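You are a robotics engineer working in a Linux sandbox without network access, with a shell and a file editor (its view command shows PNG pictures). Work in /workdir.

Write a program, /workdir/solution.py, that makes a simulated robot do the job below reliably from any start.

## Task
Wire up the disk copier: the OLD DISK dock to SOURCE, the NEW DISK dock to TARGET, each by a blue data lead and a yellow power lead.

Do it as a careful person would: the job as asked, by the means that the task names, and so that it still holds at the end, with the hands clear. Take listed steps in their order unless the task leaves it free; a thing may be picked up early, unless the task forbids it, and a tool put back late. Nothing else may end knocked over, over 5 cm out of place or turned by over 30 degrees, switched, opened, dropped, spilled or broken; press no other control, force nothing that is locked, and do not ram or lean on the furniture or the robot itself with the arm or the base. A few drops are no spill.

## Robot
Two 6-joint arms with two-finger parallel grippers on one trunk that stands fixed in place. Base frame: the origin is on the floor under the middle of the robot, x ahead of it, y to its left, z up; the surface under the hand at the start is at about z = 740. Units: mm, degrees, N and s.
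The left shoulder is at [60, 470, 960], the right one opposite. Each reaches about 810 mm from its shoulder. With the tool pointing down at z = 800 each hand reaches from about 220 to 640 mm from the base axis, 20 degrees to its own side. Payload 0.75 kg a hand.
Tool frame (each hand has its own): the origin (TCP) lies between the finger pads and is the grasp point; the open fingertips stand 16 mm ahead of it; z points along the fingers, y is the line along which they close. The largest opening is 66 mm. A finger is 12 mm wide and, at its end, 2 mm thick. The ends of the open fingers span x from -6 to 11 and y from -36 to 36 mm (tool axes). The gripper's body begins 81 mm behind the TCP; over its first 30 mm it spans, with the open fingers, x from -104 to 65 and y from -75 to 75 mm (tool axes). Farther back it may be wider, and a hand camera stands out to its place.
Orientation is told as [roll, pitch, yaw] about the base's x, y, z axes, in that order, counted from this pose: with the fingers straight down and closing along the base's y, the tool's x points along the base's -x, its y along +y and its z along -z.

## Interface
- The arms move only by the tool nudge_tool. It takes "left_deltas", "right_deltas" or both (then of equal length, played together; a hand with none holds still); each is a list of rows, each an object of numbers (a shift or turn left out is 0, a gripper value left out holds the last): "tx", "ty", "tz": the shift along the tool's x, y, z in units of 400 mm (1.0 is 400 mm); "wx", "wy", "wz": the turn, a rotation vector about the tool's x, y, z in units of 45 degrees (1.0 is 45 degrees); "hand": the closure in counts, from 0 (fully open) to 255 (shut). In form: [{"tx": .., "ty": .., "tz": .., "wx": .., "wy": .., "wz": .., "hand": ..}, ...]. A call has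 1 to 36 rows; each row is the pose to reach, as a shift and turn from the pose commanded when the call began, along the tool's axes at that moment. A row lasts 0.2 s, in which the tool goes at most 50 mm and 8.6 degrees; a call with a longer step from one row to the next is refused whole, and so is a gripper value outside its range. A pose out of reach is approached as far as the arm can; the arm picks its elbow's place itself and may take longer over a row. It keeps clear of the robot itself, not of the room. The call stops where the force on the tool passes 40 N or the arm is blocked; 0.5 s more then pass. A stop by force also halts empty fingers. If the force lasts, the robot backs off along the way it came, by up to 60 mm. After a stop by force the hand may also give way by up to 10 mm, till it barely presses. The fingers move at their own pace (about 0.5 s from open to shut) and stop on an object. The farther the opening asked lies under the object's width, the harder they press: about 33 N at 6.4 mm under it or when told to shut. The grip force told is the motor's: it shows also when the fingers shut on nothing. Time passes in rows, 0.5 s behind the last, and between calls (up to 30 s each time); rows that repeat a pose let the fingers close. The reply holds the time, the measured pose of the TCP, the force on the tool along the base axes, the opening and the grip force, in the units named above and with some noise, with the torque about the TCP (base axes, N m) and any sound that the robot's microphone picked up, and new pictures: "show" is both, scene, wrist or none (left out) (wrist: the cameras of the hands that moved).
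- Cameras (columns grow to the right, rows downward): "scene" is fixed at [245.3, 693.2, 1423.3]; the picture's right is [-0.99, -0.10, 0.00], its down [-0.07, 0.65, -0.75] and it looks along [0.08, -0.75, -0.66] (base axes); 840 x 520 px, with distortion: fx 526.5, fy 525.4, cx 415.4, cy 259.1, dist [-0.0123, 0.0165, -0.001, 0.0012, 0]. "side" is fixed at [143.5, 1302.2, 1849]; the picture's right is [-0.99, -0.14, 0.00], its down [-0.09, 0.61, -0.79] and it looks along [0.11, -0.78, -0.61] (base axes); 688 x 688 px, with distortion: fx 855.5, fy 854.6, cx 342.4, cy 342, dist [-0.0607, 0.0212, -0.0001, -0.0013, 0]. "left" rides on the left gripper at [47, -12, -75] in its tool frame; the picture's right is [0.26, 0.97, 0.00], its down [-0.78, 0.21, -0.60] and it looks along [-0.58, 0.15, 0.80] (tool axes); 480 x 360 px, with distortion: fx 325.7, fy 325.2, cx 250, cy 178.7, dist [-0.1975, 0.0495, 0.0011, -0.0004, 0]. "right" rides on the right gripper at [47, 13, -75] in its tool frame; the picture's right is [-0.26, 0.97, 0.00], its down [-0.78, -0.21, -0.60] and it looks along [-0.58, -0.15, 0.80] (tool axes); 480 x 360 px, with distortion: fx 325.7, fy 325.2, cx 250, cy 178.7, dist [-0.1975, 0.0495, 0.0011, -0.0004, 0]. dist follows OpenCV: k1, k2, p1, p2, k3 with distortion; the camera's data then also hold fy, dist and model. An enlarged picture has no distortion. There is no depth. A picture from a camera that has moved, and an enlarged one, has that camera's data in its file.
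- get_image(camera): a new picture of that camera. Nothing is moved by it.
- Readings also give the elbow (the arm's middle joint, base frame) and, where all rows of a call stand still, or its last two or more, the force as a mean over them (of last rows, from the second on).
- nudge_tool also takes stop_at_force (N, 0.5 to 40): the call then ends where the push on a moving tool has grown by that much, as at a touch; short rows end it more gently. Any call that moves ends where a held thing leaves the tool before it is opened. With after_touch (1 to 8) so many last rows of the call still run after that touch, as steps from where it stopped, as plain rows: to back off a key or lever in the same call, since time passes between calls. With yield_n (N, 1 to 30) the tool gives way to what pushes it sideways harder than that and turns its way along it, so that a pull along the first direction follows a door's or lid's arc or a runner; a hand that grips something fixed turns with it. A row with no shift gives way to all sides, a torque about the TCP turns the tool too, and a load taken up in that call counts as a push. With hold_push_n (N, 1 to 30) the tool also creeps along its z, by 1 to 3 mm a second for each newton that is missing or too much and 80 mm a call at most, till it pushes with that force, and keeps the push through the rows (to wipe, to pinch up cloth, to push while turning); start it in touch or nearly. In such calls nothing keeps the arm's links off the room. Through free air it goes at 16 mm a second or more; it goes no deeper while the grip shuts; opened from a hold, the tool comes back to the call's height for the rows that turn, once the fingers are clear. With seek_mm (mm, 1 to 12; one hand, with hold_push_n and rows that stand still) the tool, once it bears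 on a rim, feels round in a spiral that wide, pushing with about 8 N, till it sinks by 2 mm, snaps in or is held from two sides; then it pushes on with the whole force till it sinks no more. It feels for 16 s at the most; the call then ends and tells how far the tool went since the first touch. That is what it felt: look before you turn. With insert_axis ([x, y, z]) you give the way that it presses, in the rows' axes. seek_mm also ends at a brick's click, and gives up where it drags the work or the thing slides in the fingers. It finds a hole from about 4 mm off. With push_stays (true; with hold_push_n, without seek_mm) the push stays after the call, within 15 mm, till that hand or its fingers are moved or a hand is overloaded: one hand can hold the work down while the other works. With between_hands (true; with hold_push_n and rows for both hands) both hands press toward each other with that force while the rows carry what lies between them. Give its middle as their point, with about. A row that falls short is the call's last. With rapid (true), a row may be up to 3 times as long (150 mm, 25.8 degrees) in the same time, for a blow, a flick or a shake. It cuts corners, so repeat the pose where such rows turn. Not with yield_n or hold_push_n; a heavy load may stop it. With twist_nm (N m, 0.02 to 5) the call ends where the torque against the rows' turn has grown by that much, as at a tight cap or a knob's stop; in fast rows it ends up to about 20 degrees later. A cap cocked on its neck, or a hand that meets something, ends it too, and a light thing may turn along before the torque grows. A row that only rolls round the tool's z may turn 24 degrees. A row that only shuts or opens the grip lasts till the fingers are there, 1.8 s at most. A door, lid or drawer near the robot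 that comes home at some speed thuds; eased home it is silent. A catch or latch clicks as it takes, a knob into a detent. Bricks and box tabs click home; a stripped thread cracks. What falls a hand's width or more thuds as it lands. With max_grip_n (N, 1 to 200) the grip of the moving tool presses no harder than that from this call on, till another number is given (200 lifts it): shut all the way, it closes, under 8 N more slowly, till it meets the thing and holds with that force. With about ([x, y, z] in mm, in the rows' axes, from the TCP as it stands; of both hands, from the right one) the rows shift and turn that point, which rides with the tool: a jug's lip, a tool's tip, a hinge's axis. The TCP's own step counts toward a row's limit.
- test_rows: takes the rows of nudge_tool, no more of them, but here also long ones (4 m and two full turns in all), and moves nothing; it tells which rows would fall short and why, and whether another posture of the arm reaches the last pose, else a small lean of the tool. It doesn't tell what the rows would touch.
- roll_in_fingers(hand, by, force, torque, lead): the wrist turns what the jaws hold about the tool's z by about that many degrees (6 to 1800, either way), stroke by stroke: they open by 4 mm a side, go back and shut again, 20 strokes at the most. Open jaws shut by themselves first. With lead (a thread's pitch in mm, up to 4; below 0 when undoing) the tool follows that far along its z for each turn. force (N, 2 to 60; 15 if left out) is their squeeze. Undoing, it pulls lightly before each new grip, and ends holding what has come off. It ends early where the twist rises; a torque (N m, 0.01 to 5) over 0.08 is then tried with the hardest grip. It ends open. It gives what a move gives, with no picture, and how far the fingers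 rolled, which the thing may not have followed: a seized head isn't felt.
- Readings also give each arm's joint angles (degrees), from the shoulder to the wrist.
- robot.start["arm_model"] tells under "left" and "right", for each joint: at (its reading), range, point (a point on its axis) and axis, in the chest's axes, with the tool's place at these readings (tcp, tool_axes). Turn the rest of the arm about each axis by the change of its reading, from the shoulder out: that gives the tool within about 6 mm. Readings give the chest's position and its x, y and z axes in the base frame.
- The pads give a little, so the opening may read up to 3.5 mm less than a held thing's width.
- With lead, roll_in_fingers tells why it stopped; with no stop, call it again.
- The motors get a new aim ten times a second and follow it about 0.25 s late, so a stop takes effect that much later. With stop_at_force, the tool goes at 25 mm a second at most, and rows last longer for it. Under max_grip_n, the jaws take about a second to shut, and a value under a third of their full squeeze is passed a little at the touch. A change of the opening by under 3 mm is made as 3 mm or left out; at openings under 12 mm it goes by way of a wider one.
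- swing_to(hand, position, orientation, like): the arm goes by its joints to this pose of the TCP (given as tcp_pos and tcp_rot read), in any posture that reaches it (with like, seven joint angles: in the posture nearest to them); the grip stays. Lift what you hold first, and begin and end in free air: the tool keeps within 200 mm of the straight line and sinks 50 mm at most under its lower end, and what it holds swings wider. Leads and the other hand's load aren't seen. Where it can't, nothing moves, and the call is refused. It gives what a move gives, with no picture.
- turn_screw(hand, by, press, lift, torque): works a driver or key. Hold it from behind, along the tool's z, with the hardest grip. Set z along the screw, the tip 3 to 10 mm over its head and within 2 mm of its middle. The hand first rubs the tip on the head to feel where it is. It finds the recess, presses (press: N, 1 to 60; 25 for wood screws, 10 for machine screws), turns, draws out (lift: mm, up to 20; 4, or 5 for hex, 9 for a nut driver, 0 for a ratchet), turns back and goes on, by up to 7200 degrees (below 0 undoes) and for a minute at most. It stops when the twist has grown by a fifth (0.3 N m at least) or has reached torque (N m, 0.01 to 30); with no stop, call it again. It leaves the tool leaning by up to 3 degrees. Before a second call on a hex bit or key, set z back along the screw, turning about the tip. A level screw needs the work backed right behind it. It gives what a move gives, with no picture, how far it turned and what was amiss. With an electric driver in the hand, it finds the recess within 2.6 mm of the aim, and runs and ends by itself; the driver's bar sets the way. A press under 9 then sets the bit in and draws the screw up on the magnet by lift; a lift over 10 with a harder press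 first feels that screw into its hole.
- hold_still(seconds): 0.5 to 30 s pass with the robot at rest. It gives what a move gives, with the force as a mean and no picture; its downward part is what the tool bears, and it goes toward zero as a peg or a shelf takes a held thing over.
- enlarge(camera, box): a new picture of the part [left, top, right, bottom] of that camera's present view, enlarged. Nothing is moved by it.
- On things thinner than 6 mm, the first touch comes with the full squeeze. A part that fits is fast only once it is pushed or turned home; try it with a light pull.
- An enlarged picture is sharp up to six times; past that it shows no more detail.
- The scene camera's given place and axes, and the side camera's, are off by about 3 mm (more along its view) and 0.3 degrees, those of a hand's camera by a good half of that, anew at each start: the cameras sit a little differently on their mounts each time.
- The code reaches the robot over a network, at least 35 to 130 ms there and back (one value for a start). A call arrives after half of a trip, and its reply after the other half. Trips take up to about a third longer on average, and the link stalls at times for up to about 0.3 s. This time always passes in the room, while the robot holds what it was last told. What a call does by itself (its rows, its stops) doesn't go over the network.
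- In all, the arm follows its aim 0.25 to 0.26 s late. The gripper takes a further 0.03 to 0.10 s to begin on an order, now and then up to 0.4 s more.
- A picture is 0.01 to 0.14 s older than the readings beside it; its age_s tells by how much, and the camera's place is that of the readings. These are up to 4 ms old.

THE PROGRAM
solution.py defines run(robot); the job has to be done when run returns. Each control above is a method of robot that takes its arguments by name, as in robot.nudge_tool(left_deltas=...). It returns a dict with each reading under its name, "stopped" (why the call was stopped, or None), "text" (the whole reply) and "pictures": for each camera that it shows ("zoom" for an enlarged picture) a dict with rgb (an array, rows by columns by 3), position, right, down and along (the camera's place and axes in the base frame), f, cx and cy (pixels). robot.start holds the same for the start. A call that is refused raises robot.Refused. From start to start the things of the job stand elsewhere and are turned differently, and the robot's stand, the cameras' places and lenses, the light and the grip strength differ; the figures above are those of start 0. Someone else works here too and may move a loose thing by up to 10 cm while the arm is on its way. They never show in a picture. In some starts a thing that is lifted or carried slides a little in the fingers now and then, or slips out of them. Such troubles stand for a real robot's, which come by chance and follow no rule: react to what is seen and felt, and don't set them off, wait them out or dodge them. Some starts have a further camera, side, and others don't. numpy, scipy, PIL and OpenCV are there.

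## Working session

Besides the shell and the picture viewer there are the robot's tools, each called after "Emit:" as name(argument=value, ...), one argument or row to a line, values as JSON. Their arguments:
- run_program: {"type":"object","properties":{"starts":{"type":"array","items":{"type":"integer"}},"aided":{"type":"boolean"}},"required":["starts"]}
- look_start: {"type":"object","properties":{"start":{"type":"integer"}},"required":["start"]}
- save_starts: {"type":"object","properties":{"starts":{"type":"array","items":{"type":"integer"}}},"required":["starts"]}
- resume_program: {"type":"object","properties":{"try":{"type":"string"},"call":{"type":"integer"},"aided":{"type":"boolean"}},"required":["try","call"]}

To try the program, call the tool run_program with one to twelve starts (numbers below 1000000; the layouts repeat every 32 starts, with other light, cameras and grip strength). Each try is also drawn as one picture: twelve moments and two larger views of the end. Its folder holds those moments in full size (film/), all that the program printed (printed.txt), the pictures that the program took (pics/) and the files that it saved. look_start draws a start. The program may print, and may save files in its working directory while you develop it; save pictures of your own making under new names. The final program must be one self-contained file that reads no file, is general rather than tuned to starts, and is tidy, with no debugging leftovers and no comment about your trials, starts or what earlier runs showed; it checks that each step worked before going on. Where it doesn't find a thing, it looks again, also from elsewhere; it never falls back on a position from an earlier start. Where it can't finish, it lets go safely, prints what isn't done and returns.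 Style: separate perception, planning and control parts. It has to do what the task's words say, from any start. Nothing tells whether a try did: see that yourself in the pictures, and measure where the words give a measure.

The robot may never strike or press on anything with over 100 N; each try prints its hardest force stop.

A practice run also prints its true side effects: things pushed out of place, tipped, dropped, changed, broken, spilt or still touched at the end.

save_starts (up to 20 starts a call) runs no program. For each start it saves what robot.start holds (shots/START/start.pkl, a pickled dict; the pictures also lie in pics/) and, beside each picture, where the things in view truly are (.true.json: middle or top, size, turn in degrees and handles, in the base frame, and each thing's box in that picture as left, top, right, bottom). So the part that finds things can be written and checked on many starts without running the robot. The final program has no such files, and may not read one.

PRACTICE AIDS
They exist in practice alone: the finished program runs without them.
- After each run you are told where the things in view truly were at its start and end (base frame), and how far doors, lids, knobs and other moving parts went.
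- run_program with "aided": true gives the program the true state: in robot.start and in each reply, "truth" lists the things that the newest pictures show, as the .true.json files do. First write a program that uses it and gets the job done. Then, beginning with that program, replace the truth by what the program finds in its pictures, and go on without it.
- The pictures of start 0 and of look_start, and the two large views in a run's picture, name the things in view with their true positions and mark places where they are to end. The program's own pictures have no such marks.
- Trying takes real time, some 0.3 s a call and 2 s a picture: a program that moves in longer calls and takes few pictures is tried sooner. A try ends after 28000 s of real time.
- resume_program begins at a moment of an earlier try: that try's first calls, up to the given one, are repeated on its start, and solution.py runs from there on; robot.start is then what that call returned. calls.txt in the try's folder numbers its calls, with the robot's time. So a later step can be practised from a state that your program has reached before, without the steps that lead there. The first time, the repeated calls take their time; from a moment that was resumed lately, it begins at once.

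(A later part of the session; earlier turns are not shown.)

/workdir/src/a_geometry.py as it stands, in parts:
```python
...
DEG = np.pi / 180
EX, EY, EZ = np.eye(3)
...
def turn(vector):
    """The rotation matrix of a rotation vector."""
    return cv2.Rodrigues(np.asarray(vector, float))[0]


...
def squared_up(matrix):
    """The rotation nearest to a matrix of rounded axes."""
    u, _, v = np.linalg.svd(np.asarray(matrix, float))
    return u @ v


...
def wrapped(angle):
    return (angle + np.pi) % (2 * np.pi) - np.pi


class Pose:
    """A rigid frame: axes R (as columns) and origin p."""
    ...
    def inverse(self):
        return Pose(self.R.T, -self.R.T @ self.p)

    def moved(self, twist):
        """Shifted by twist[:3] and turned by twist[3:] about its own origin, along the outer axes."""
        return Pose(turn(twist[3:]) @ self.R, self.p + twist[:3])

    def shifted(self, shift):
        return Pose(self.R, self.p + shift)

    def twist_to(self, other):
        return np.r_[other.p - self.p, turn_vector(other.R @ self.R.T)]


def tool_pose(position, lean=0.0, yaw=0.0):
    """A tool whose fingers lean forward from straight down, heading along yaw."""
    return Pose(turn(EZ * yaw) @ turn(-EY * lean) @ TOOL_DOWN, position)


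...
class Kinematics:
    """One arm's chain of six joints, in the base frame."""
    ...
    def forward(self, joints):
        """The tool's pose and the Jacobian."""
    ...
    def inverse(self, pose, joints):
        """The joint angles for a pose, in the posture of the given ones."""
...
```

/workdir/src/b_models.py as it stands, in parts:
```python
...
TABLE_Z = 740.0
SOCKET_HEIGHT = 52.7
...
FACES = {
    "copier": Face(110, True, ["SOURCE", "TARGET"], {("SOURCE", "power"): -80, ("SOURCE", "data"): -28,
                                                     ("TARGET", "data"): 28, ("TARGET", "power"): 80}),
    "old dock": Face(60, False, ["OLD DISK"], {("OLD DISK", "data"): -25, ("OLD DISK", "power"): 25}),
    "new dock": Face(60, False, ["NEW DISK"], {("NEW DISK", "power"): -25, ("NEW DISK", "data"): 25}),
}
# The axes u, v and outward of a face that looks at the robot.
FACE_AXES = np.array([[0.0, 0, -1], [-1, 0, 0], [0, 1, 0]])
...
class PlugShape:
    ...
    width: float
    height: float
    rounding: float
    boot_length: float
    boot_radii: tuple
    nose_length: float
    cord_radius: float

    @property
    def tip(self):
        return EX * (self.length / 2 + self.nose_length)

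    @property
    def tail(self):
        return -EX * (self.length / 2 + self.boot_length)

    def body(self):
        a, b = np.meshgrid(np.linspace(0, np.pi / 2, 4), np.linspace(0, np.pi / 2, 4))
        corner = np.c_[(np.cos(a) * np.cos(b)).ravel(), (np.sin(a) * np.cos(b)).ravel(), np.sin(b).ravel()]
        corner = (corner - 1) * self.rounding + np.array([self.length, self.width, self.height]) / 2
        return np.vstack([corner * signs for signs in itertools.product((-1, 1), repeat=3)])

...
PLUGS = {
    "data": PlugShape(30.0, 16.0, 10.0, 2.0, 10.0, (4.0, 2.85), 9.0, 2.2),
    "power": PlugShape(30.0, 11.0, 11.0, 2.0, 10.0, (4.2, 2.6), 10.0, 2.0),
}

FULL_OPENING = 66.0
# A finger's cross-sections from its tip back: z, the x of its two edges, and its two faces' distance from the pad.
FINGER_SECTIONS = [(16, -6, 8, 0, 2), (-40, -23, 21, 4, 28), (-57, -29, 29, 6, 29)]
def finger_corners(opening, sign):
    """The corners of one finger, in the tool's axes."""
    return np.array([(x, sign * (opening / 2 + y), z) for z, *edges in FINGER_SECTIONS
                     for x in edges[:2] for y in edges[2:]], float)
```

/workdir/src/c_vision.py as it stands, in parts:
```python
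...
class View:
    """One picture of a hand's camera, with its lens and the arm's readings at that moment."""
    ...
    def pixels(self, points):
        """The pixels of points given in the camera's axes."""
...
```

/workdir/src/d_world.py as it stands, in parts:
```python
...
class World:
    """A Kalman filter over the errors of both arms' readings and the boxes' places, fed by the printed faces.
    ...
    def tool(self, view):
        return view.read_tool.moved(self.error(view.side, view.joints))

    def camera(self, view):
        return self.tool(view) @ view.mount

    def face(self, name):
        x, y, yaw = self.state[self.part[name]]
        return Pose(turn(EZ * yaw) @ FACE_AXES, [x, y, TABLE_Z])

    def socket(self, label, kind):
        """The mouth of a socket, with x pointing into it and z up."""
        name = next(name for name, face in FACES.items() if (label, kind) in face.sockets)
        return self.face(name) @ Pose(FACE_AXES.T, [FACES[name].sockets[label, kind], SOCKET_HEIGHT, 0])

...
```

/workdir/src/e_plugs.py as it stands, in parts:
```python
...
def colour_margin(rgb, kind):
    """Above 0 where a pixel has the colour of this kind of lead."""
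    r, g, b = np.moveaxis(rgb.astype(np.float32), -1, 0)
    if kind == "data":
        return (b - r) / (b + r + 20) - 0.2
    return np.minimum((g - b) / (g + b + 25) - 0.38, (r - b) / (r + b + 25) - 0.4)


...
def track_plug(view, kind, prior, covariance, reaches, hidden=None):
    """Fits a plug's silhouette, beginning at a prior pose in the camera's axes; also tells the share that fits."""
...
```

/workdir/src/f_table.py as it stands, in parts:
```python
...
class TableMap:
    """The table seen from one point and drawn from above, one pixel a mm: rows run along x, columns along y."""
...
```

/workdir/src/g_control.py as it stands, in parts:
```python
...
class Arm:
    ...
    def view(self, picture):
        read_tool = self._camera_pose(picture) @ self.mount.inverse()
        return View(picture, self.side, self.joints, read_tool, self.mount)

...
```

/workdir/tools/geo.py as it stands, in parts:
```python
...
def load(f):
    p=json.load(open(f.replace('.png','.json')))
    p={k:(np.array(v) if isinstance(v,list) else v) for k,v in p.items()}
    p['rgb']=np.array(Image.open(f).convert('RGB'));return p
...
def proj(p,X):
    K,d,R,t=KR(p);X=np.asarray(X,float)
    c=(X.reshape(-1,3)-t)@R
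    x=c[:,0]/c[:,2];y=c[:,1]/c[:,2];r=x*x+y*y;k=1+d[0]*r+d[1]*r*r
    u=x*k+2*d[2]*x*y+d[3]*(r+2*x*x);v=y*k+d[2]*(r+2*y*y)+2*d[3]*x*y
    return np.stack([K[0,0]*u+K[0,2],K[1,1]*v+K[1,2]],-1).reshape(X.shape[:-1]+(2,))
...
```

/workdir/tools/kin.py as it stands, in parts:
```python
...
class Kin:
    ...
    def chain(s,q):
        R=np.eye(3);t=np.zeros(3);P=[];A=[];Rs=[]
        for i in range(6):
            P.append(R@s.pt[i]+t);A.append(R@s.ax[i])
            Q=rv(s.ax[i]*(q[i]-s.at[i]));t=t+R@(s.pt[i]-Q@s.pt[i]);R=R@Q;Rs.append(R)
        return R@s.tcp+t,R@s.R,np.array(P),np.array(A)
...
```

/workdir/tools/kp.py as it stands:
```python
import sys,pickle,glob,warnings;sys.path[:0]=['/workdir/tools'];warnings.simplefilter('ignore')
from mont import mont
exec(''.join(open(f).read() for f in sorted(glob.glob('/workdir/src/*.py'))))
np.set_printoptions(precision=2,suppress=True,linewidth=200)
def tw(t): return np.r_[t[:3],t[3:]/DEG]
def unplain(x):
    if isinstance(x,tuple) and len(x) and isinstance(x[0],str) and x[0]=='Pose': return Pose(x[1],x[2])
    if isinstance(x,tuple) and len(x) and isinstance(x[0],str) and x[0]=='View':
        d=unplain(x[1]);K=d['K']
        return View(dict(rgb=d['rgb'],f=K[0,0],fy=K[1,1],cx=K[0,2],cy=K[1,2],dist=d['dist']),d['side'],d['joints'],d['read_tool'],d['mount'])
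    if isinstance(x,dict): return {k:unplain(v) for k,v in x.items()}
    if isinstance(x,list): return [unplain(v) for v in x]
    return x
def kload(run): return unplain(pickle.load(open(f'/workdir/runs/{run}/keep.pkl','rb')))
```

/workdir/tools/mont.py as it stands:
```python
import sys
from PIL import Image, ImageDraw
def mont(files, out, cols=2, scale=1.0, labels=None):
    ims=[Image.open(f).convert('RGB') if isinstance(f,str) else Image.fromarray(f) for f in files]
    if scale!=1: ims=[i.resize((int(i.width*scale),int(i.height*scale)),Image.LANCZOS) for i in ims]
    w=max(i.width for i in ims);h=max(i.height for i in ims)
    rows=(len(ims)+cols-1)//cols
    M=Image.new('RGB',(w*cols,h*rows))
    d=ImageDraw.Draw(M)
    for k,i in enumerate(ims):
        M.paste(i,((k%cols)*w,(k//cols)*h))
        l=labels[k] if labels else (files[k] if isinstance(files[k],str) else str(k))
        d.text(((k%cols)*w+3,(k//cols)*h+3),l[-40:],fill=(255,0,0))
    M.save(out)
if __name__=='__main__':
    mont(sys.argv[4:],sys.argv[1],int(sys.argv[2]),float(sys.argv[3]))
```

View /workdir/view/a.png

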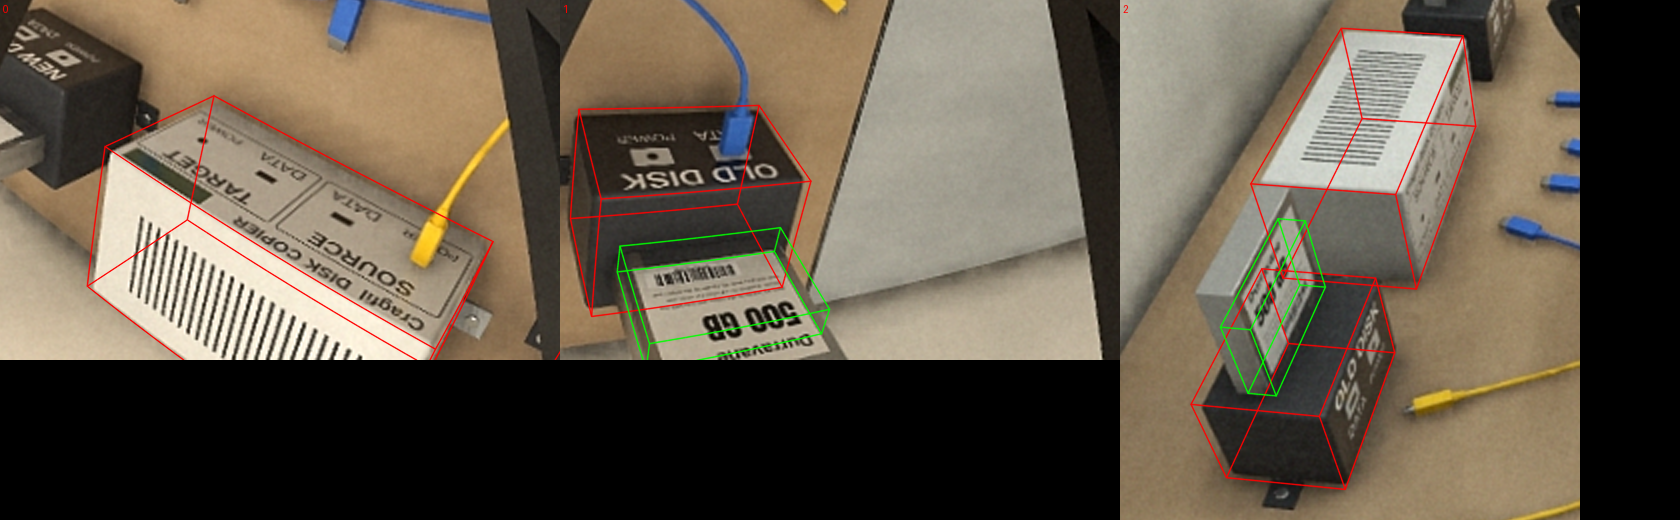

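```bash
cd /workdir; python3 - <<'E'
import sys,json;sys.path[:0]=['tools']
from kp import *
def box(im,proj,x0,x1,y0,y1,z0,z1,col):
    P=np.array(list(itertools.product((x0,x1),(y0,y1),(z0,z1))),float)
    for i in range(8):
        for b in (1,2,4):
            if not i&b:
                u=proj(np.linspace(P[i],P[i|b],12));cv2.polylines(im,[np.round(u*16).astype(np.int32)],False,col,1,cv2.LINE_AA,4)
ims=[];x,y=511,238
def one(v,C,s):
    im=cv2.resize(v.rgb,None,fx=s,fy=s,interpolation=cv2.INTER_CUBIC);proj=lambda P:(v.pixels(C.inverse()(P))+.5)*s-.5
    box(im,proj,x,x+80,y-62,y+62,740,740+88,(255,0,0));box(im,proj,x+44,x+70,y-51,y+51,828,740+185,(0,255,0))
    c=proj(np.array([x+45,y,850.])).astype(int);ims.append(np.pad(im,((300,300),(300,300),(0,0)))[c[1]+70:c[1]+530,c[0]+110:c[0]+490])
for cam,s in (('scene',3),('side',3.5)):
    p=pickle.load(open('shots/0/start.pkl','rb'))['pictures'][cam];one(View(p,0,0,0,0),Pose(squared_up(np.transpose([p[a] for a in ('right','down','along')])),p['position']),s)
K=kload('011_start0');k=[k for k in K if k['tag']=='survey'][-1];one(k['view'],k['cam'],1)
mont(ims,'view/a.png',3,1)
E
```

```text
(no output)
```

View /workdir/view/a.png

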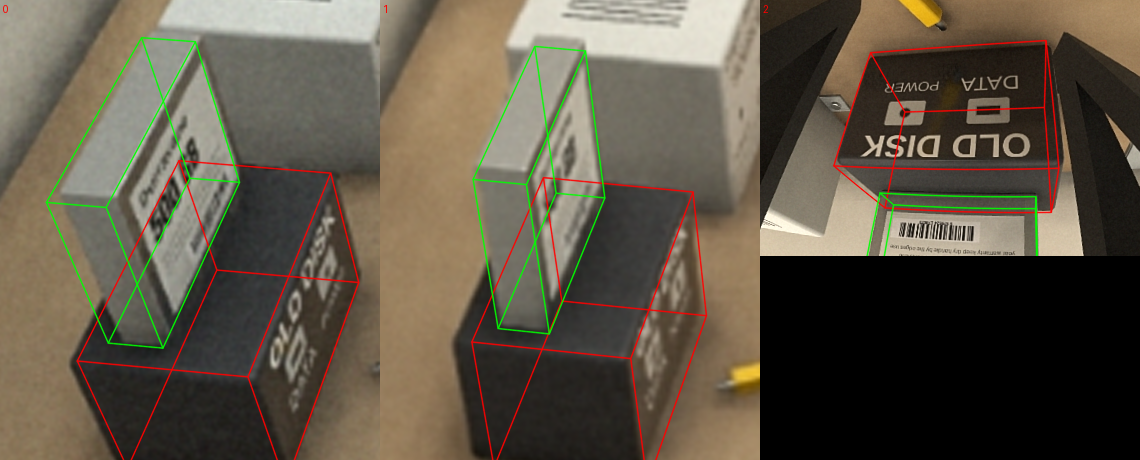

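```bash
cd /workdir
python3 - <<'E'
s=open('src/b_models.py').read()
s=s.replace('''# The axes u, v and outward''','''# Each box as blocks: how far behind its face they begin and end, their half width and their height.
DOCK_BLOCKS = [(0, 85, 63, 89), (42, 70, 52, 187)]
BLOCKS = {"copier": [(0, 125, 111, 113)], "old dock": DOCK_BLOCKS, "new dock": DOCK_BLOCKS}
# The axes u, v and outward''')
s=s.replace('''FULL_OPENING = 66.0
''','''CORD_LENGTH = 335.0
# The sockets to be joined, left to right; each pair takes one lead of each kind.
LINKS = (("OLD DISK", "SOURCE"), ("TARGET", "NEW DISK"))
SOCKETS = [(label, kind) for link in LINKS for label in link for kind in PLUGS]

FULL_OPENING = 66.0
''')
s=s.replace('''    def body(self):''','''    @property
    def seat(self):
        """Its pose, pushed home, in the axes of a socket's mouth."""
        return Pose(p=-EX * (self.length / 2 - 0.3))

    def body(self):''')
s=s.rstrip('\n')+'''


def hand_points(opening):
    """Points all over the fingers, their rail and the housings over them, in the tool's axes."""
    parts = [finger_corners(opening, -1), finger_corners(opening, 1)]
    for spans in (((-22, 22), (-77, 77), (-72, -100)), ((-102, -60), (-22, 22), (-91, -130)),
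                  ((38, 64), (-25, 25), (-68, -92))):
        parts.append(np.array(list(itertools.product(*spans)), float))
    return np.vstack([np.linspace(a, b, 7) for part in parts for a, b in itertools.combinations(part, 2)])


'''
open('src/b_models.py','w').write(s)
s=open('src/f_table.py').read()
s=s.rstrip('\n')+'''

    def place(self, cells, height):
        """The points at a height that show in these cells."""
        height = np.broadcast_to(height, np.shape(cells)[:-1])[..., None]
        share = (self.eye[2] - height) / (self.eye[2] - self.LEVEL)
        return np.concatenate([self.eye[:2] + (cells + self.CORNER - self.eye[:2]) * share, height], axis=-1)

    def coloured(self, kind):
        """From 0 to 1, how much each cell has the colour of this kind of lead; wide patches don't count."""
        share = np.clip(0.7 + colour_margin(self.rgb, kind) / 0.25, 0, 1) * self.seen
        return cv2.morphologyEx(share.astype(np.float32), cv2.MORPH_TOPHAT, np.ones((31, 31), np.uint8))


def value_at(image, cells):
    return ndimage.map_coordinates(image, np.moveaxis(cells, -1, 0), order=1)


@dataclass(eq=False)
class Plug:
    """A plug, the label of the socket that it is in, and the other end of its lead."""
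    kind: str
    pose: Pose
    score: float = 1.3
    socket: str = None
    partner: "Plug" = None

    @property
    def heading(self):
        return np.arctan2(self.pose.R[1, 0], self.pose.R[0, 0])

    @property
    def tail(self):
        return self.pose(PLUGS[self.kind].tail)


def plug_template(shape, heading):
    """Weighs a plug's body and boot against the ground round them."""
    x, y = np.indices((65, 65)) - 32.0
    along, across = x * np.cos(heading) + y * np.sin(heading), np.abs(y * np.cos(heading) - x * np.sin(heading))
    end, side = shape.length / 2, shape.width / 2
    zones = [(1.0, 0, end - 0.5, 0, side - 0.5), (0.3, -end - 6, 5, 0, 2), (-0.3, end + 6, 3, 0, side),
             (-0.5, 0, end - 2, side + 5.5, 2.5), (-0.2, -end - 6, 3, 8, 2)]
    template = 0
    for weight, middle, half_length, offset, half_width in zones:
        zone = np.clip(half_length + 0.5 - np.abs(along - middle), 0, 1)
        zone = zone * np.clip(half_width + 0.5 - np.abs(across - offset), 0, 1)
        template = template + weight * zone / zone.sum()
    return template.astype(np.float32)


def find_loose_plugs(table, kind, colour, front):
    """The places that look like a plug lying before the boxes, best first."""
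    shape, headings = PLUGS[kind], np.arange(0, 360, 5) * DEG
    best, way = np.zeros(table.SHAPE, np.float32), np.zeros(table.SHAPE)
    for heading in headings:
        score = cv2.filter2D(colour, -1, plug_template(shape, heading), borderType=cv2.BORDER_CONSTANT)
        way[score > best] = heading
        best = np.maximum(best, score)
    best[int(front - 5 - table.CORNER[0]):] = 0
    cells, plugs = np.dstack(np.indices(table.SHAPE)), []
    while len(plugs) < 6 and best.max() > 0.85:
        cell = np.unravel_index(np.argmax(best), best.shape)
        pose = Pose(turn(EZ * way[cell]), table.place(np.array(cell), TABLE_Z + shape.height / 2))
        plugs.append(Plug(kind, pose, float(best[cell])))
        offsets = np.abs((cells - cell) @ pose.R[:2, :2])
        best[(offsets[..., 0] < shape.length * 0.8) & (offsets[..., 1] < shape.width * 0.8)] = 0
    return plugs


def follow_cord(table, support, start, ends):
    """The smoothest ways along the colour from one plug's tail to the others': their costs and their cells."""
    step, bends = 4.0, np.radians([-26, -16, -9, -4, 0, 4, 9, 16, 26])
    tails = table.cell([plug.tail for plug in ends])
    cells, headings, costs = table.cell([start.tail]), np.array([start.heading + np.pi]), np.zeros(1)
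    trail, arrivals = [(cells, None)], {}
    for count in range(1, int(1.3 * CORD_LENGTH / step)):
        headings = (headings[:, None] + bends).ravel()
        cells = np.repeat(cells, len(bends), axis=0) + step * np.c_[np.cos(headings), np.sin(headings)]
        costs = (costs[:, None] + (bends / (11 * DEG)) ** 2).ravel() + 5 * (1 - value_at(support, cells))
        order = np.argsort(costs)
        states = np.floor(np.c_[cells / 1.5, wrapped(headings) / (7 * DEG)][order]) @ [1e6, 1e2, 1]
        kept = order[np.sort(np.unique(states, return_index=True)[1])[:1500]]
        cells, headings, costs = cells[kept], headings[kept], costs[kept]
        trail.append((cells, kept // len(bends)))
        mismatch = (max(0.0, abs(count * step - CORD_LENGTH) - 25) / 8) ** 2
        for plug, tail in zip(ends, tails):
            total = (costs + mismatch + ((cells - tail) ** 2).sum(axis=1) / 3 ** 2
                     + (wrapped(headings - plug.heading) / (14 * DEG)) ** 2)
            if total.min() < arrivals.get(plug, (np.inf,))[0]:
                arrivals[plug] = total.min(), count, np.argmin(total)
    ways = {}
    for plug, (cost, count, index) in arrivals.items():
        way = []
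        for cells, parents in trail[count::-1]:
            way.append(cells[index])
            index = None if parents is None else parents[index]
        ways[plug] = cost, np.array(way[::-1])
    return ways


class Layout:
    """All the plugs in a map of the table, paired by their cords, and the points that a finger might meet."""

    UNPAIRED_COST = 130.0

    def __init__(self, table, world, earlier=None):
        self.table, self.plugs, self.cords, self.doubt = table, [], {}, {}
        colours = {kind: table.coloured(kind) for kind in PLUGS}
        for kind, colour in colours.items():
            covered = sum(colours.values()) - colour
            plugs = self._seated_plugs(world, kind, colour + 0.5 * covered)
            plugs += find_loose_plugs(table, kind, np.minimum(colour + 0.5 * covered, 1), world.front)
            support = np.maximum(np.minimum(cv2.GaussianBlur(colour + 0.7 * covered, (0, 0), 1.2) / 0.85, 1),
                                 0.5 * ~table.seen)
            self._pair(kind, plugs, support, earlier)

    def _seated_plugs(self, world, kind, colour):
        poses = {label: world.socket(label, kind) @ PLUGS[kind].seat for link in LINKS for label in link}
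        spine = np.linspace(-10, 6, 9)[:, None] * EX
        colour = ndimage.maximum_filter(colour, 7)
        return [Plug(kind, pose, socket=label) for label, pose in poses.items()
                if value_at(colour, self.table.cell(pose(spine))).mean() > 0.8]

    def _pair(self, kind, plugs, support, earlier):
        """Picks the two leads that explain the plugs best, and notes by how much they beat the next choice."""
        ways = {}
        for i, start in enumerate(plugs[:-1]):
            for end, way in follow_cord(self.table, support, start, plugs[i + 1:]).items():
                ways[start, end] = way
        choices = []
        for pairs in itertools.chain(*(itertools.combinations(ways, count) for count in range(3))):
            ends = [plug for pair in pairs for plug in pair]
            if len(set(ends)) == len(ends):
                cost = sum(ways[pair][0] + self._surprise(pair, earlier) for pair in pairs)
                cost += sum(self.UNPAIRED_COST * plug.score / 1.3 for plug in plugs if plug not in ends)
                choices.append((cost, pairs))
        choices.sort(key=lambda choice: choice[0])
        self.doubt[kind] = len(choices) > 1 and choices[1][0] - choices[0][0] < 12
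        self.choices = getattr(self, "choices", {}); self.choices[kind] = [round(c[0]) for c in choices[:3]], [(round(ways[p][0]), 4 * len(ways[p][1]) - 4) for p in choices[0][1]]
        for start, end in choices[0][1]:
            start.partner, end.partner = end, start
            self.cords[start] = self._raised(ways[start, end][1], start, end)
        self.plugs += [plug for plug in plugs if plug.partner or plug.socket or plug.score > 1.1]

    @staticmethod
    def _surprise(pair, earlier):
        """A cost for joining two plugs that lie where they lay before, when they were ends of different leads."""
        if earlier is None:
            return 0.0
        before = [next((old for old in earlier.plugs if old.kind == plug.kind
                        and np.linalg.norm(old.pose.p - plug.pose.p) < 15), None) for plug in pair]
        known = [old for old in before if old is not None and old.partner is not None]
        return 0.0 if len(known) == 2 and known[0].partner is known[1] else 6.0 * len(known)

    def _raised(self, cells, start, end):
        """A cord's points in space: it hangs down from a plug that is in a socket."""
        run, lift = np.linspace(0, CORD_LENGTH, len(cells)), np.zeros(len(cells))
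        for plug, distance in ((start, run), (end, run[::-1])):
            if plug.socket:
                lift = np.maximum(lift, (SOCKET_HEIGHT - 2) * np.cos(np.minimum(distance / 130, 1) * np.pi / 2) ** 2)
        return self.table.place(cells, TABLE_Z + 2 + lift)

    def leads(self, kind):
        """The leads of a kind, from left to right, each as its left and its right plug."""
        pairs = [sorted((plug, plug.partner), key=lambda end: -end.pose.p[1]) for plug in self.cords if plug.kind == kind]
        return sorted(pairs, key=lambda pair: -sum(end.pose.p[1] for end in pair))


'''
open('src/f_table.py','w').write(s)
s=open('src/d_world.py').read()
s=s.replace('''    def socket(self''','''    @property
    def front(self):
        """How far ahead the nearest face stands."""
        return min(self.face(name).p[0] for name in self.found)

    def socket(self''')
open('src/d_world.py','w').write(s)
E
cat > tools/lay.py <<'E'
import sys;sys.path[:0]=['/workdir/tools']
from kp import *
ST=pickle.load(open('/workdir/shots/0/start.pkl','rb'))
def mkworld(state):
    w=World({s:Kinematics(ST,s) for s in ('left','right')});w.state=state.copy()
    if w.state[-3]==0: w.state[-3:]=w.state[-9:-6]-[0,245,0]
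    w.found=set(FACES);return w
def drawlay(L):
    T=L.table;im=T.rgb.astype(np.uint8).copy();px=lambda P:np.round(T.cell(P)[...,::-1]*8).astype(np.int32)
    for i,(p,c) in enumerate(L.cords.items()): cv2.polylines(im,[px(c)],False,((255,0,0),(0,255,0),(255,0,255),(0,0,0))[i%4],1,cv2.LINE_AA,3)
    for p in L.plugs:
        w=PLUGS[p.kind].width/2;cv2.polylines(im,[px(p.pose([(-15,-w,0),(15,-w,0),(24,0,0),(15,w,0),(-15,w,0)]))],True,(255,255,255) if p.socket else (255,0,0),1,cv2.LINE_AA,3)
    return im[::-1,::-1].copy()
E
python3 - <<'E'
import sys,time;sys.path[:0]=['tools']
from lay import *
K=kload('011_start0');ims=[];L=None
for tag in ('pan0','pan1'):
    S=[k for k in K if k['tag']==tag];t=time.time();M=TableMap([k['view'] for k in S],[k['cam'] for k in S]);L=Layout(M,mkworld(S[0]['state']),L);print(time.time()-t,L.choices)
    for p in L.plugs: print(p.kind,p.pose.p,round(p.heading/DEG),round(p.score,2),p.socket,p.partner is not None)
    ims.append(drawlay(L)[:380,100:900])
mont(ims,'view/a.png',2,1)
E
```

```text
4.22948694229126 {'data': ([64, 80, 286], [(28, 356), (36, 352)]), 'power': ([383, 392, 509], [(88, 388), (92, 392)])}
data [399.67 -86.46 745.  ] -15 1.3 None True
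data [ 427.59 -164.25  745.  ] 0 1.29 None True
data [409.64 -34.6  745.  ] -5 1.29 None True
data [437.57  29.22 745.  ] -20 1.28 None True
power [469.22 227.52 745.5 ] 25 1.29 None True
power [415.44 335.08 745.5 ] 25 1.28 None True
power [ 333.77 -199.72  745.5 ] 15 1.17 None False
power [447.31 217.56 745.5 ] -155 0.9 None True
power [393.53 325.12 745.5 ] -165 0.87 None True
4.44803524017334 {'data': ([67, 112, 275], [(26, 380), (42, 352)]), 'power': ([379, 496, 511], [(20, 372), (87, 284)])}
data [496.03 263.69 792.7 ] 0 1.3 OLD DISK True
data [ 428.59 -164.24  745.  ] 0 1.29 None True
data [400.66 -66.51 745.  ] -75 1.29 None True
data [408.64 -30.61 745.  ] 0 1.21 None True
power [496.99  73.82 792.7 ] 0 1.3 SOURCE True
power [420.41 332.1  745.5 ] 55 1.28 None True
power [ 333.77 -199.72  745.5 ] 15 1.17 None True
power [ 305.88 -332.17  745.5 ] 10 0.87 None True
```

View /workdir/view/a.png

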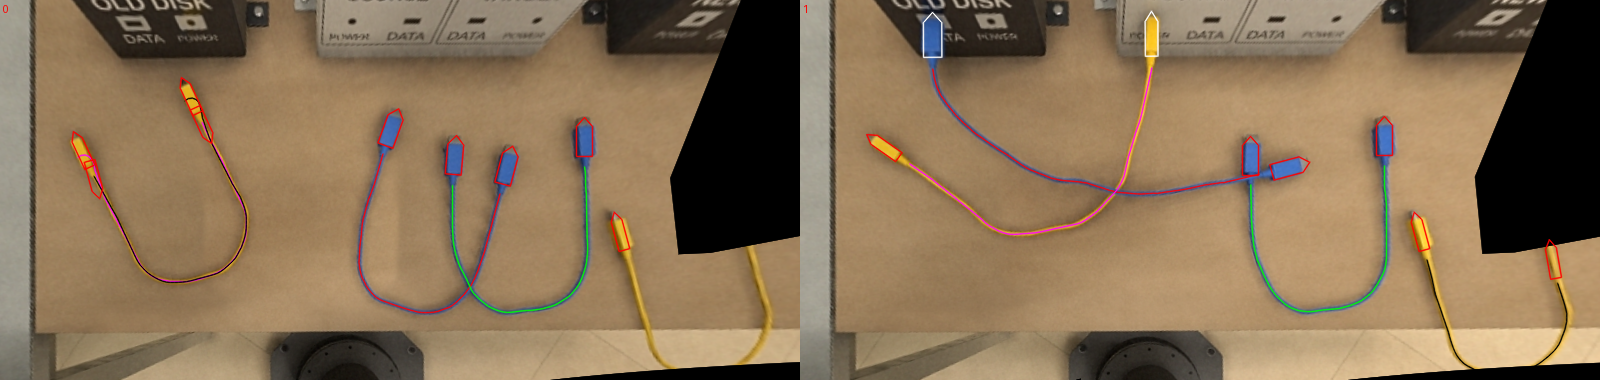

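```bash
cd /workdir; python3 - <<'E'
s=open('src/b_models.py').read()
s=s.replace('CORD_LENGTH = 335.0','CORD_LENGTH = 355.0')
open('src/b_models.py','w').write(s)
s=open('src/f_table.py').read()
s=s.replace('best.max() > 0.85','best.max() > 0.95')
s=s.replace('''        offsets = np.abs((cells - cell) @ pose.R[:2, :2])
        best[(offsets[..., 0] < shape.length * 0.8) & (offsets[..., 1] < shape.width * 0.8)] = 0
''','''        offsets = np.abs((cells - cell) @ pose.R[:2, :2] + [4, 0])
        best[(offsets[..., 0] < shape.length) & (offsets[..., 1] < shape.width * 0.8)] = 0
''')
s=s.replace('''        mismatch = (max(0.0, abs(count * step - CORD_LENGTH) - 25) / 8) ** 2
        for plug, tail in zip(ends, tails):
''','''        for plug, tail in zip(ends, tails):
            length = CORD_LENGTH + 18 * (bool(start.socket) + bool(plug.socket))
            mismatch = (max(0.0, abs(count * step - length) - 20) / 8) ** 2
''')
s=s.replace('self.UNPAIRED_COST * plug.score / 1.3','self.UNPAIRED_COST * (plug.score - 0.8)').replace('UNPAIRED_COST = 130.0','UNPAIRED_COST = 200.0')
s=s.replace('''            self._pair(kind, plugs, support, earlier)
''','''            self._pair(kind, plugs, support, earlier)
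        self.strays = self._strays(sum(colours.values()))
''')
s=s.rstrip('\n')+'''

    def _strays(self, colour):
        """Coloured points that belong to no known plug or cord."""
        known = np.zeros(self.table.SHAPE, np.uint8)
        lines = [(cord, 13) for cord in self.cords.values()]
        lines += [(plug.pose([PLUGS[plug.kind].tail, EX * 12]), 29) for plug in self.plugs]
        for points, width in lines:
            cv2.polylines(known, [np.int32(self.table.cell(points)[:, ::-1])], False, 1, width)
        cells = 2.0 * np.argwhere(((colour > 0.8) & (known == 0))[::2, ::2])
        return self.table.place(cells, TABLE_Z + 2)

    def obstacles(self, target, own_cord=True):
        """Balls round all else that lies about: x, y, z, radius, and how firmly each stands in the way."""
        parts = [(self.strays, 2.0, 0.35)]
        for plug, cord in self.cords.items():
            if target in (plug, plug.partner):
                cord = cord[np.linalg.norm(cord - target.tail, axis=1) > 25] if own_cord else cord[:0]
            parts.append((cord, 2.5, 0.35))
        for plug in self.plugs:
            if plug is not target:
                shape, firmness = PLUGS[plug.kind], 3.0 if plug.socket else 1.0
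                body = [(x, y * (shape.width / 2 - 5), 0) for x in np.linspace(-10, 10, 5) for y in (-1, 1)]
                parts += [(plug.pose(body), 5.5, firmness), (plug.pose(np.outer([-22, -17, 17, 21], EX)), 4.0, firmness)]
        return np.vstack([np.c_[points, np.tile(rest, (len(points), 1))] for points, *rest in parts])


'''
open('src/f_table.py','w').write(s)
s=open('src/e_plugs.py').read()
s=s.rstrip('\n')+'''


def spread(frame, shifts, degrees):
    """The covariance of a twist that has these spreads along and about the axes of a frame."""
    axes = np.kron(np.eye(2), frame.R)
    return axes @ np.diag(np.r_[shifts, np.radians(degrees)] ** 2) @ axes.T


def best_fit(view, kind, guesses, shifts, degrees, reaches, hidden=None):
    """Tries guesses of a plug's pose in the camera's axes until one fits well; gives the best fit and its share."""
    best = None, -1.0
    for guess in guesses:
        pose, share = track_plug(view, kind, guess, spread(guess, shifts, degrees), reaches, hidden)
        if share > best[1] + 0.03:
            best = pose, share
        if share > 0.8:
            break
    return best


def locate_loose_plug(view, camera, plug, eye):
    """A loose plug's true pose from a near picture: it may lie higher, more tilted or more rolled than the map said."""
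    sight = (eye - plug.pose.p) / (eye - plug.pose.p)[2]
    guesses = [plug.pose.shifted(sight * lift) @ Pose(turn(np.radians([roll, pitch, 0])))
               for lift, pitch, roll in ((0, 0, 0), (4, 0, 0), (4, 12, 0), (4, -12, 0), (3, 0, 25), (3, 0, -25),
                                         (10, 0, 0), (8, 25, 0), (18, 0, 0))]
    pose, share = best_fit(view, plug.kind, [camera.inverse() @ guess for guess in guesses],
                           [5, 5, 2], [2.5, 2.5, 8], (7, 4, 2, 1.2, 0.7))
    return camera @ pose if share > 0.45 else None


def locate_held_plug(view, kind, hold):
    """A held plug's pose in the tool's axes; it may have slid or swivelled between the pads."""
    def behind_near_finger(points):
        x, y, _ = (view.mount(points) - hold.p * EY).T
        return (y * np.sign(view.mount.p[1]) > PLUGS[kind].width / 2 - 2) & (x < 14)

    guesses = [hold @ Pose(turn(EY * pitch * DEG), EX * slide)
               for pitch in (0, 12, -12, 25, -25) for slide in (0, -6, 6)]
    pose, share = best_fit(view, kind, [view.mount.inverse() @ guess for guess in guesses],
                           [2.5, 1.5, 2], [0.8, 4, 0.8], (4, 2, 1, 0.6), behind_near_finger)
    return view.mount @ pose if share > 0.55 else None


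def gap_to_seat(view, camera, kind, seat):
    """How far a plug stands out from its seat in a socket; None if it isn't there."""
    guesses = [camera.inverse() @ seat @ Pose(p=-EX * out) for out in (0, 4, 8)]
    pose, share = best_fit(view, kind, guesses, [4, 0.7, 0.3], [3, 1.5, 3], (3, 1.5, 0.8))
    return -(seat.inverse() @ camera @ pose).p[0] if share > 0.45 else None


'''
open('src/e_plugs.py','w').write(s)
E
git init -q . 2>/dev/null; mv src/g_control.py src/h_control.py
cat > src/g_planning.py <<'E'
# ======================================================================================
# Planning
# ======================================================================================

SIDES = {"left": 1, "right": -1}
CARRY_HEIGHT = TABLE_Z + 92
ENTRY_DISTANCE = 100.0


def backed(tool, distance):
    """A tool's pose drawn back along its fingers."""
    return tool.shifted(-tool.R[:, 2] * distance)


def hold_pose(kind, lean, shift, flipped=False):
    """A plug's pose in the axes of a tool whose fingertips reach to its underside, shift mm ahead of its middle."""
    tool = tool_pose([0, 0, 0], lean, np.pi * flipped)
    tips = tool([(-6, 0, 16), (8, 0, 16)])
    tool.p = EX * (shift - tips[:, 0].mean()) - EZ * (PLUGS[kind].height / 2 + 0.3 + tips[:, 2].min())
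    return tool.inverse()


def clutter_cost(tool, opening, width, obstacles):
    """How badly the fingers would meet other things on their way in and as they shut: 0 if clear, 1 at a touch."""
    x, y, z = tool.inverse()(obstacles[:, :3]).T
    radius, firmness = obstacles[:, 3:].T
    height = np.clip(16 - z, 0, 75)
    free = np.maximum(z - 16 + 3, width / 2 + 2 - np.abs(y))
    tips = np.maximum.reduce([free, np.abs(x - 1) - 7, np.abs(y) - opening / 2 - 2])
    wedges = np.maximum.reduce([free, np.abs(x - 1) - 7 - 0.3 * height,
                                np.abs(y) - opening / 2 - 2 - np.minimum(0.47 * height, 27)])
    costs = [weight * np.clip(1 - (gap - radius) / 3.5, 0, 2.5)
             for gap, weight in ((tips, np.maximum(firmness, 1)), (wedges, firmness))]
    return float(np.max(costs, initial=0.0))


@dataclass
class Step:
    """A plug to be taken, the hand and the hold for it, and the socket or else the spot on the table it goes to."""
    cost: float
    plug: Plug
    side: str
    hold: Pose
    opening: float
    socket: str = None
    spot: Pose = None


class Planner:
    """Chooses the next step from what lies on the table and from what has been tried."""

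    SOCKET_LEANS = np.radians([25, 20, 30, 15, 35])
    MOVING_LEANS = np.radians([20, 5, 35, -10, -25])
    GOOD_ENOUGH = 0.9

    def __init__(self, world):
        self.world = world
        self.tried = []
        self.hand = hand_points(24.0)

    def reach_cost(self, side, *tools):
        """How awkward these poses are for an arm, and the ways between them; infinite beyond its reach."""
        model, cost = self.world.kinematics[side], 0.0
        joints = model.zero
        between = [a.moved(a.twist_to(b) * share) for a, b in zip(tools, tools[1:]) for share in (1 / 3, 2 / 3, 1)]
        for tool in [tools[0], *between]:
            joints = model.inverse(tool, joints)
            elbow, roll, wrist = joints[2:5] / DEG
            if (np.linalg.norm(model.forward(joints)[0].p - tool.p) > 1 or elbow < 24 or wrist < 7 or abs(roll) > 120
                    or np.abs(joints - np.clip(joints, *(model.limits + [6 * DEG, -6 * DEG]).T)).max() > 0):
                return np.inf
            cost = max(cost, (45 - elbow) / 40, (20 - wrist) / 40)
        return cost

    def box_clearance(self, tool):
        """How far the hand stays from the boxes and the disks."""
        gaps = []
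        for name, blocks in BLOCKS.items():
            u, v, out = (self.world.face(name).inverse() @ tool)(self.hand).T
            gaps += [np.maximum.reduce([out + near, -out - far, np.abs(u) - half, v - height]).min()
                     for near, far, half, height in blocks]
        return min(gaps)

    def socket_cost(self, side, label, kind, hold):
        """How well a plug held in this way can be pushed home by this arm."""
        tool = self.world.socket(label, kind) @ PLUGS[kind].seat @ hold.inverse()
        clearance = self.box_clearance(tool)
        return np.inf if clearance < 2 else self.reach_cost(side, tool) + max(0.0, (5 - clearance) / 10)

    def _grasps(self, plug, obstacles, leans, shifts, flips):
        """Holds and openings for a plug where it lies, the least hindered first."""
        width, grasps = PLUGS[plug.kind].width, []
        obstacles = obstacles[np.linalg.norm(obstacles[:, :3] - plug.pose.p, axis=1) < 110]
        for flipped, (rank, lean), shift in itertools.product(flips, enumerate(leans), shifts):
            hold = hold_pose(plug.kind, lean, shift, flipped)
            tool = plug.pose @ hold.inverse()
            cost, opening = min((clutter_cost(tool, width + room, width, obstacles) + (18 - room) / 30, width + room)
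                                for room in (18, 12, 7))
            cost += 0.06 * rank + 0.04 * abs(shift - shifts[0]) + 0.2 * flipped + self._tried_cost(tool)
            if self.box_clearance(tool) > 4:
                grasps.append((cost, hold, opening))
        return sorted(grasps, key=lambda grasp: grasp[0])

    def _tried_cost(self, tool):
        """A grasp that is like one which has failed costs more."""
        twists = [tool.twist_to(other) for other in self.tried]
        return sum(0.8 * np.exp(-np.sum((twist[:3] / 4) ** 2) - np.sum((twist[3:] / 0.2) ** 2)) for twist in twists)

    def direct_step(self, plug, label, obstacles):
        """The best way to take a plug straight to a socket, or None."""
        best = None
        for cost, hold, opening in self._grasps(plug, obstacles, self.SOCKET_LEANS, (2.5, 0, -3, -6), [False]):
            if best is not None and cost >= best.cost:
                break
            tool = plug.pose @ hold.inverse()
            goal = self.world.socket(label, plug.kind).shifted(-EX * 60) @ hold.inverse()
            for side in SIDES:
                total = cost + self.socket_cost(side, label, plug.kind, hold)
                if total < np.inf:
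                    total += self.reach_cost(side, tool, backed(tool, ENTRY_DISTANCE), goal)
                if total < (np.inf if best is None else best.cost):
                    best = Step(total, plug, side, hold, opening, socket=label)
        return best

    def _spots(self, plug, label, obstacles):
        """Clear places on the table from which a plug can go straight to a socket, the handiest first."""
        shape, socket, spots = PLUGS[plug.kind], self.world.socket(label, plug.kind), []
        hold = hold_pose(plug.kind, self.SOCKET_LEANS[0], 2.5)
        for back, y, heading in itertools.product((80, 105, 130, 155), np.arange(-200, 201, 25), (0, -40, 40, -80, 80)):
            spot = Pose(turn(EZ * heading * DEG), [self.world.front - back, socket.p[1] + y, TABLE_Z + shape.height / 2])
            stretch = np.linalg.norm(spot(shape.tail) - plug.partner.tail)
            crowding = np.linalg.norm(obstacles[:, None, :2] - spot(np.outer([-20, 0, 20], EX))[:, :2], axis=2)
            cost = (np.clip((32 - crowding.min(initial=np.inf)) / 12, 0, 3) + abs(y) / 400 + abs(heading) / 200
                    + np.linalg.norm(spot.p - plug.pose.p) / 600 + abs(wrapped(heading * DEG - plug.heading)) / 6
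                    + max(0.0, 80 - stretch) / 60)
            if abs(spot.p[1]) < 330 and (stretch < 0.8 * CORD_LENGTH or not plug.partner.socket):
                spots.append((cost, spot))
        sides = [side for side in SIDES if self.socket_cost(side, label, plug.kind, hold) < np.inf]
        for _, spot in sorted(spots, key=lambda item: item[0]):
            if any(self.reach_cost(side, spot @ hold.inverse()) < 0.2 for side in sides):
                yield spot

    def moving_step(self, plug, label, layout):
        """The best way to lay a plug down where it is handier, or None."""
        grasps = self._grasps(plug, layout.obstacles(plug), self.MOVING_LEANS, (0, 5, -5, 10, -10, -14), [False, True])
        spots = list(itertools.islice(self._spots(plug, label, layout.obstacles(plug, own_cord=False)), 40))
        for (cost, hold, opening), side in itertools.product(grasps, SIDES):
            tool = plug.pose @ hold.inverse()
            if self.reach_cost(side, tool, backed(tool, ENTRY_DISTANCE)) < 0.4:
                for spot in spots:
                    goal = spot @ hold.inverse()
                    if self.box_clearance(goal) > 15 and self.reach_cost(side, tool, goal) < 0.4:
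                        return Step(cost + 1.0, plug, side, hold, opening, spot=spot)
        return None

    def _wishes(self, layout):
        """Each plug that could go in next, its socket, and a cost for taking it out of turn."""
        wishes = []
        for (link_rank, link), (kind_rank, kind) in itertools.product(enumerate(LINKS), enumerate(PLUGS)):
            lead = self._lead_for(layout, link, kind)
            if lead is None:
                continue
            loose = [plug for plug in lead if plug.socket is None]
            if len(loose) == 1:
                wishes.append((0.0, loose[0], next(label for label in link if label != loose[0].partner.socket)))
            elif loose:
                for plug, label, sign in zip(lead, link, (1, -1)):
                    span = sign * (self.world.socket(label, kind).p[1] - plug.partner.pose.p[1])
                    cost = np.clip((110 - span) / 60, 0, 2) + np.clip((span - 260) / 200, 0, 0.6)
                    wishes.append((0.8 + 1.5 * link_rank + 0.1 * kind_rank + cost, plug, label))
        return sorted(wishes, key=lambda wish: wish[0])

    def _lead_for(self, layout, link, kind):
        """The lead that is begun in these sockets, or else the free one that lies on their side."""
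        leads = layout.leads(kind)
        begun = [lead for lead in leads if any(plug.socket in link for plug in lead)]
        if begun:
            return begun[0] if len(begun) == 1 and all(plug.socket in (*link, None) for plug in begun[0]) else None
        if len(leads) < 2 or any(plug.socket in link for plug in layout.plugs if plug.kind == kind):
            return None
        free = [lead for lead in leads if not any(plug.socket for plug in lead)]
        return free[0 if link == LINKS[0] else -1] if free else None

    def next_step(self, layout):
        best = None
        for cost, plug, label in self._wishes(layout):
            if best is not None and cost >= best.cost:
                break
            steps = [self.direct_step(plug, label, layout.obstacles(plug))]
            if steps[0] is None or steps[0].cost > 1.0:
                steps.append(self.moving_step(plug, label, layout))
            for step in filter(None, steps):
                step.cost += cost
                if best is None or step.cost < best.cost:
                    best = step
        return best


E
python3 - <<'E'
s=open('/workdir/src/g_planning.py').read().replace("    GOOD_ENOUGH = 0.9\n","")
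open('/workdir/src/g_planning.py','w').write(s)
import sys,time;sys.path[:0]=['/workdir/tools']
from lay import *
K=kload('011_start0');ims=[];L=None
for tag in ('pan0','pan1'):
    S=[k for k in K if k['tag']==tag];t=time.time();M=TableMap([k['view'] for k in S],[k['cam'] for k in S]);W=mkworld(S[0]['state']);L=Layout(M,W,L);print(time.time()-t,L.choices,len(L.strays))
    P=Planner(W)
    for c,p,lab in P._wishes(L):
        t=time.time();a=P.direct_step(p,lab,L.obstacles(p));t1=time.time();b=P.moving_step(p,lab,L)
        print(round(c,2),p.kind,p.pose.p,lab,a and (round(a.cost,2),a.side,a.hold.p,a.opening),b and (round(b.cost,2),b.side,b.spot.p),'%.1f %.1f'%(t1-t,time.time()-t1))
E
```

```text
3.6948347091674805 {'data': ([64, 80, 223], [(28, 356), (36, 352)]), 'power': ([87, 269, 14408], [(12, 356)])} 195
1.25 data [437.57  29.22 745.  ] OLD DISK (0.0, 'left', array([ 2.28,  0.  , 12.82]), 34.0) (1.0, 'left', array([430.59, 263.67, 745.  ])) 0.0 0.1
2.3 data [409.64 -34.6  745.  ] TARGET (0.0, 'right', array([ 2.28,  0.  , 12.82]), 34.0) (1.0, 'left', array([405.59, -34.33, 745.  ])) 0.0 0.3
2.3 data [ 427.59 -164.25  745.  ] NEW DISK (0.0, 'right', array([ 2.28,  0.  , 12.82]), 34.0) (1.0, 'right', array([ 430.59, -276.33,  745.  ])) 0.0 0.2
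2.51 data [399.67 -86.46 745.  ] SOURCE (0.24, 'left', array([ 2.31,  0.  , 13.51]), 34.0) (1.0, 'right', array([355.59,  21.66, 745.  ])) 0.1 0.2
3.592277765274048 {'data': ([61, 109, 198], [(19, 384), (42, 352)]), 'power': ([96, 268, 6020], [(17, 376)])} 179
0.0 data [400.66 -66.51 745.  ] SOURCE (0.0, 'left', array([ 2.28,  0.  , 12.82]), 34.0) (1.0, 'left', array([405.85,  21.9 , 745.  ])) 0.0 0.1
0.0 power [420.41 332.1  745.5 ] OLD DISK (0.0, 'left', array([ 2.06,  0.  , 12.37]), 29.0) (1.0, 'left', array([355.85, 213.76, 745.5 ])) 0.0 0.1
2.3 data [408.64 -30.61 745.  ] TARGET (1.36, 'right', array([ 2.36,  0.  , 12.41]), 28.0) (1.63, 'right', array([ 355.85, -109.1 ,  745.  ])) 0.0 0.2
2.3 data [ 428.59 -164.24  745.  ] NEW DISK (0.0, 'right', array([ 2.28,  0.  , 12.82]), 34.0) (1.0, 'right', array([ 430.85, -276.1 ,  745.  ])) 0.0 0.2
```

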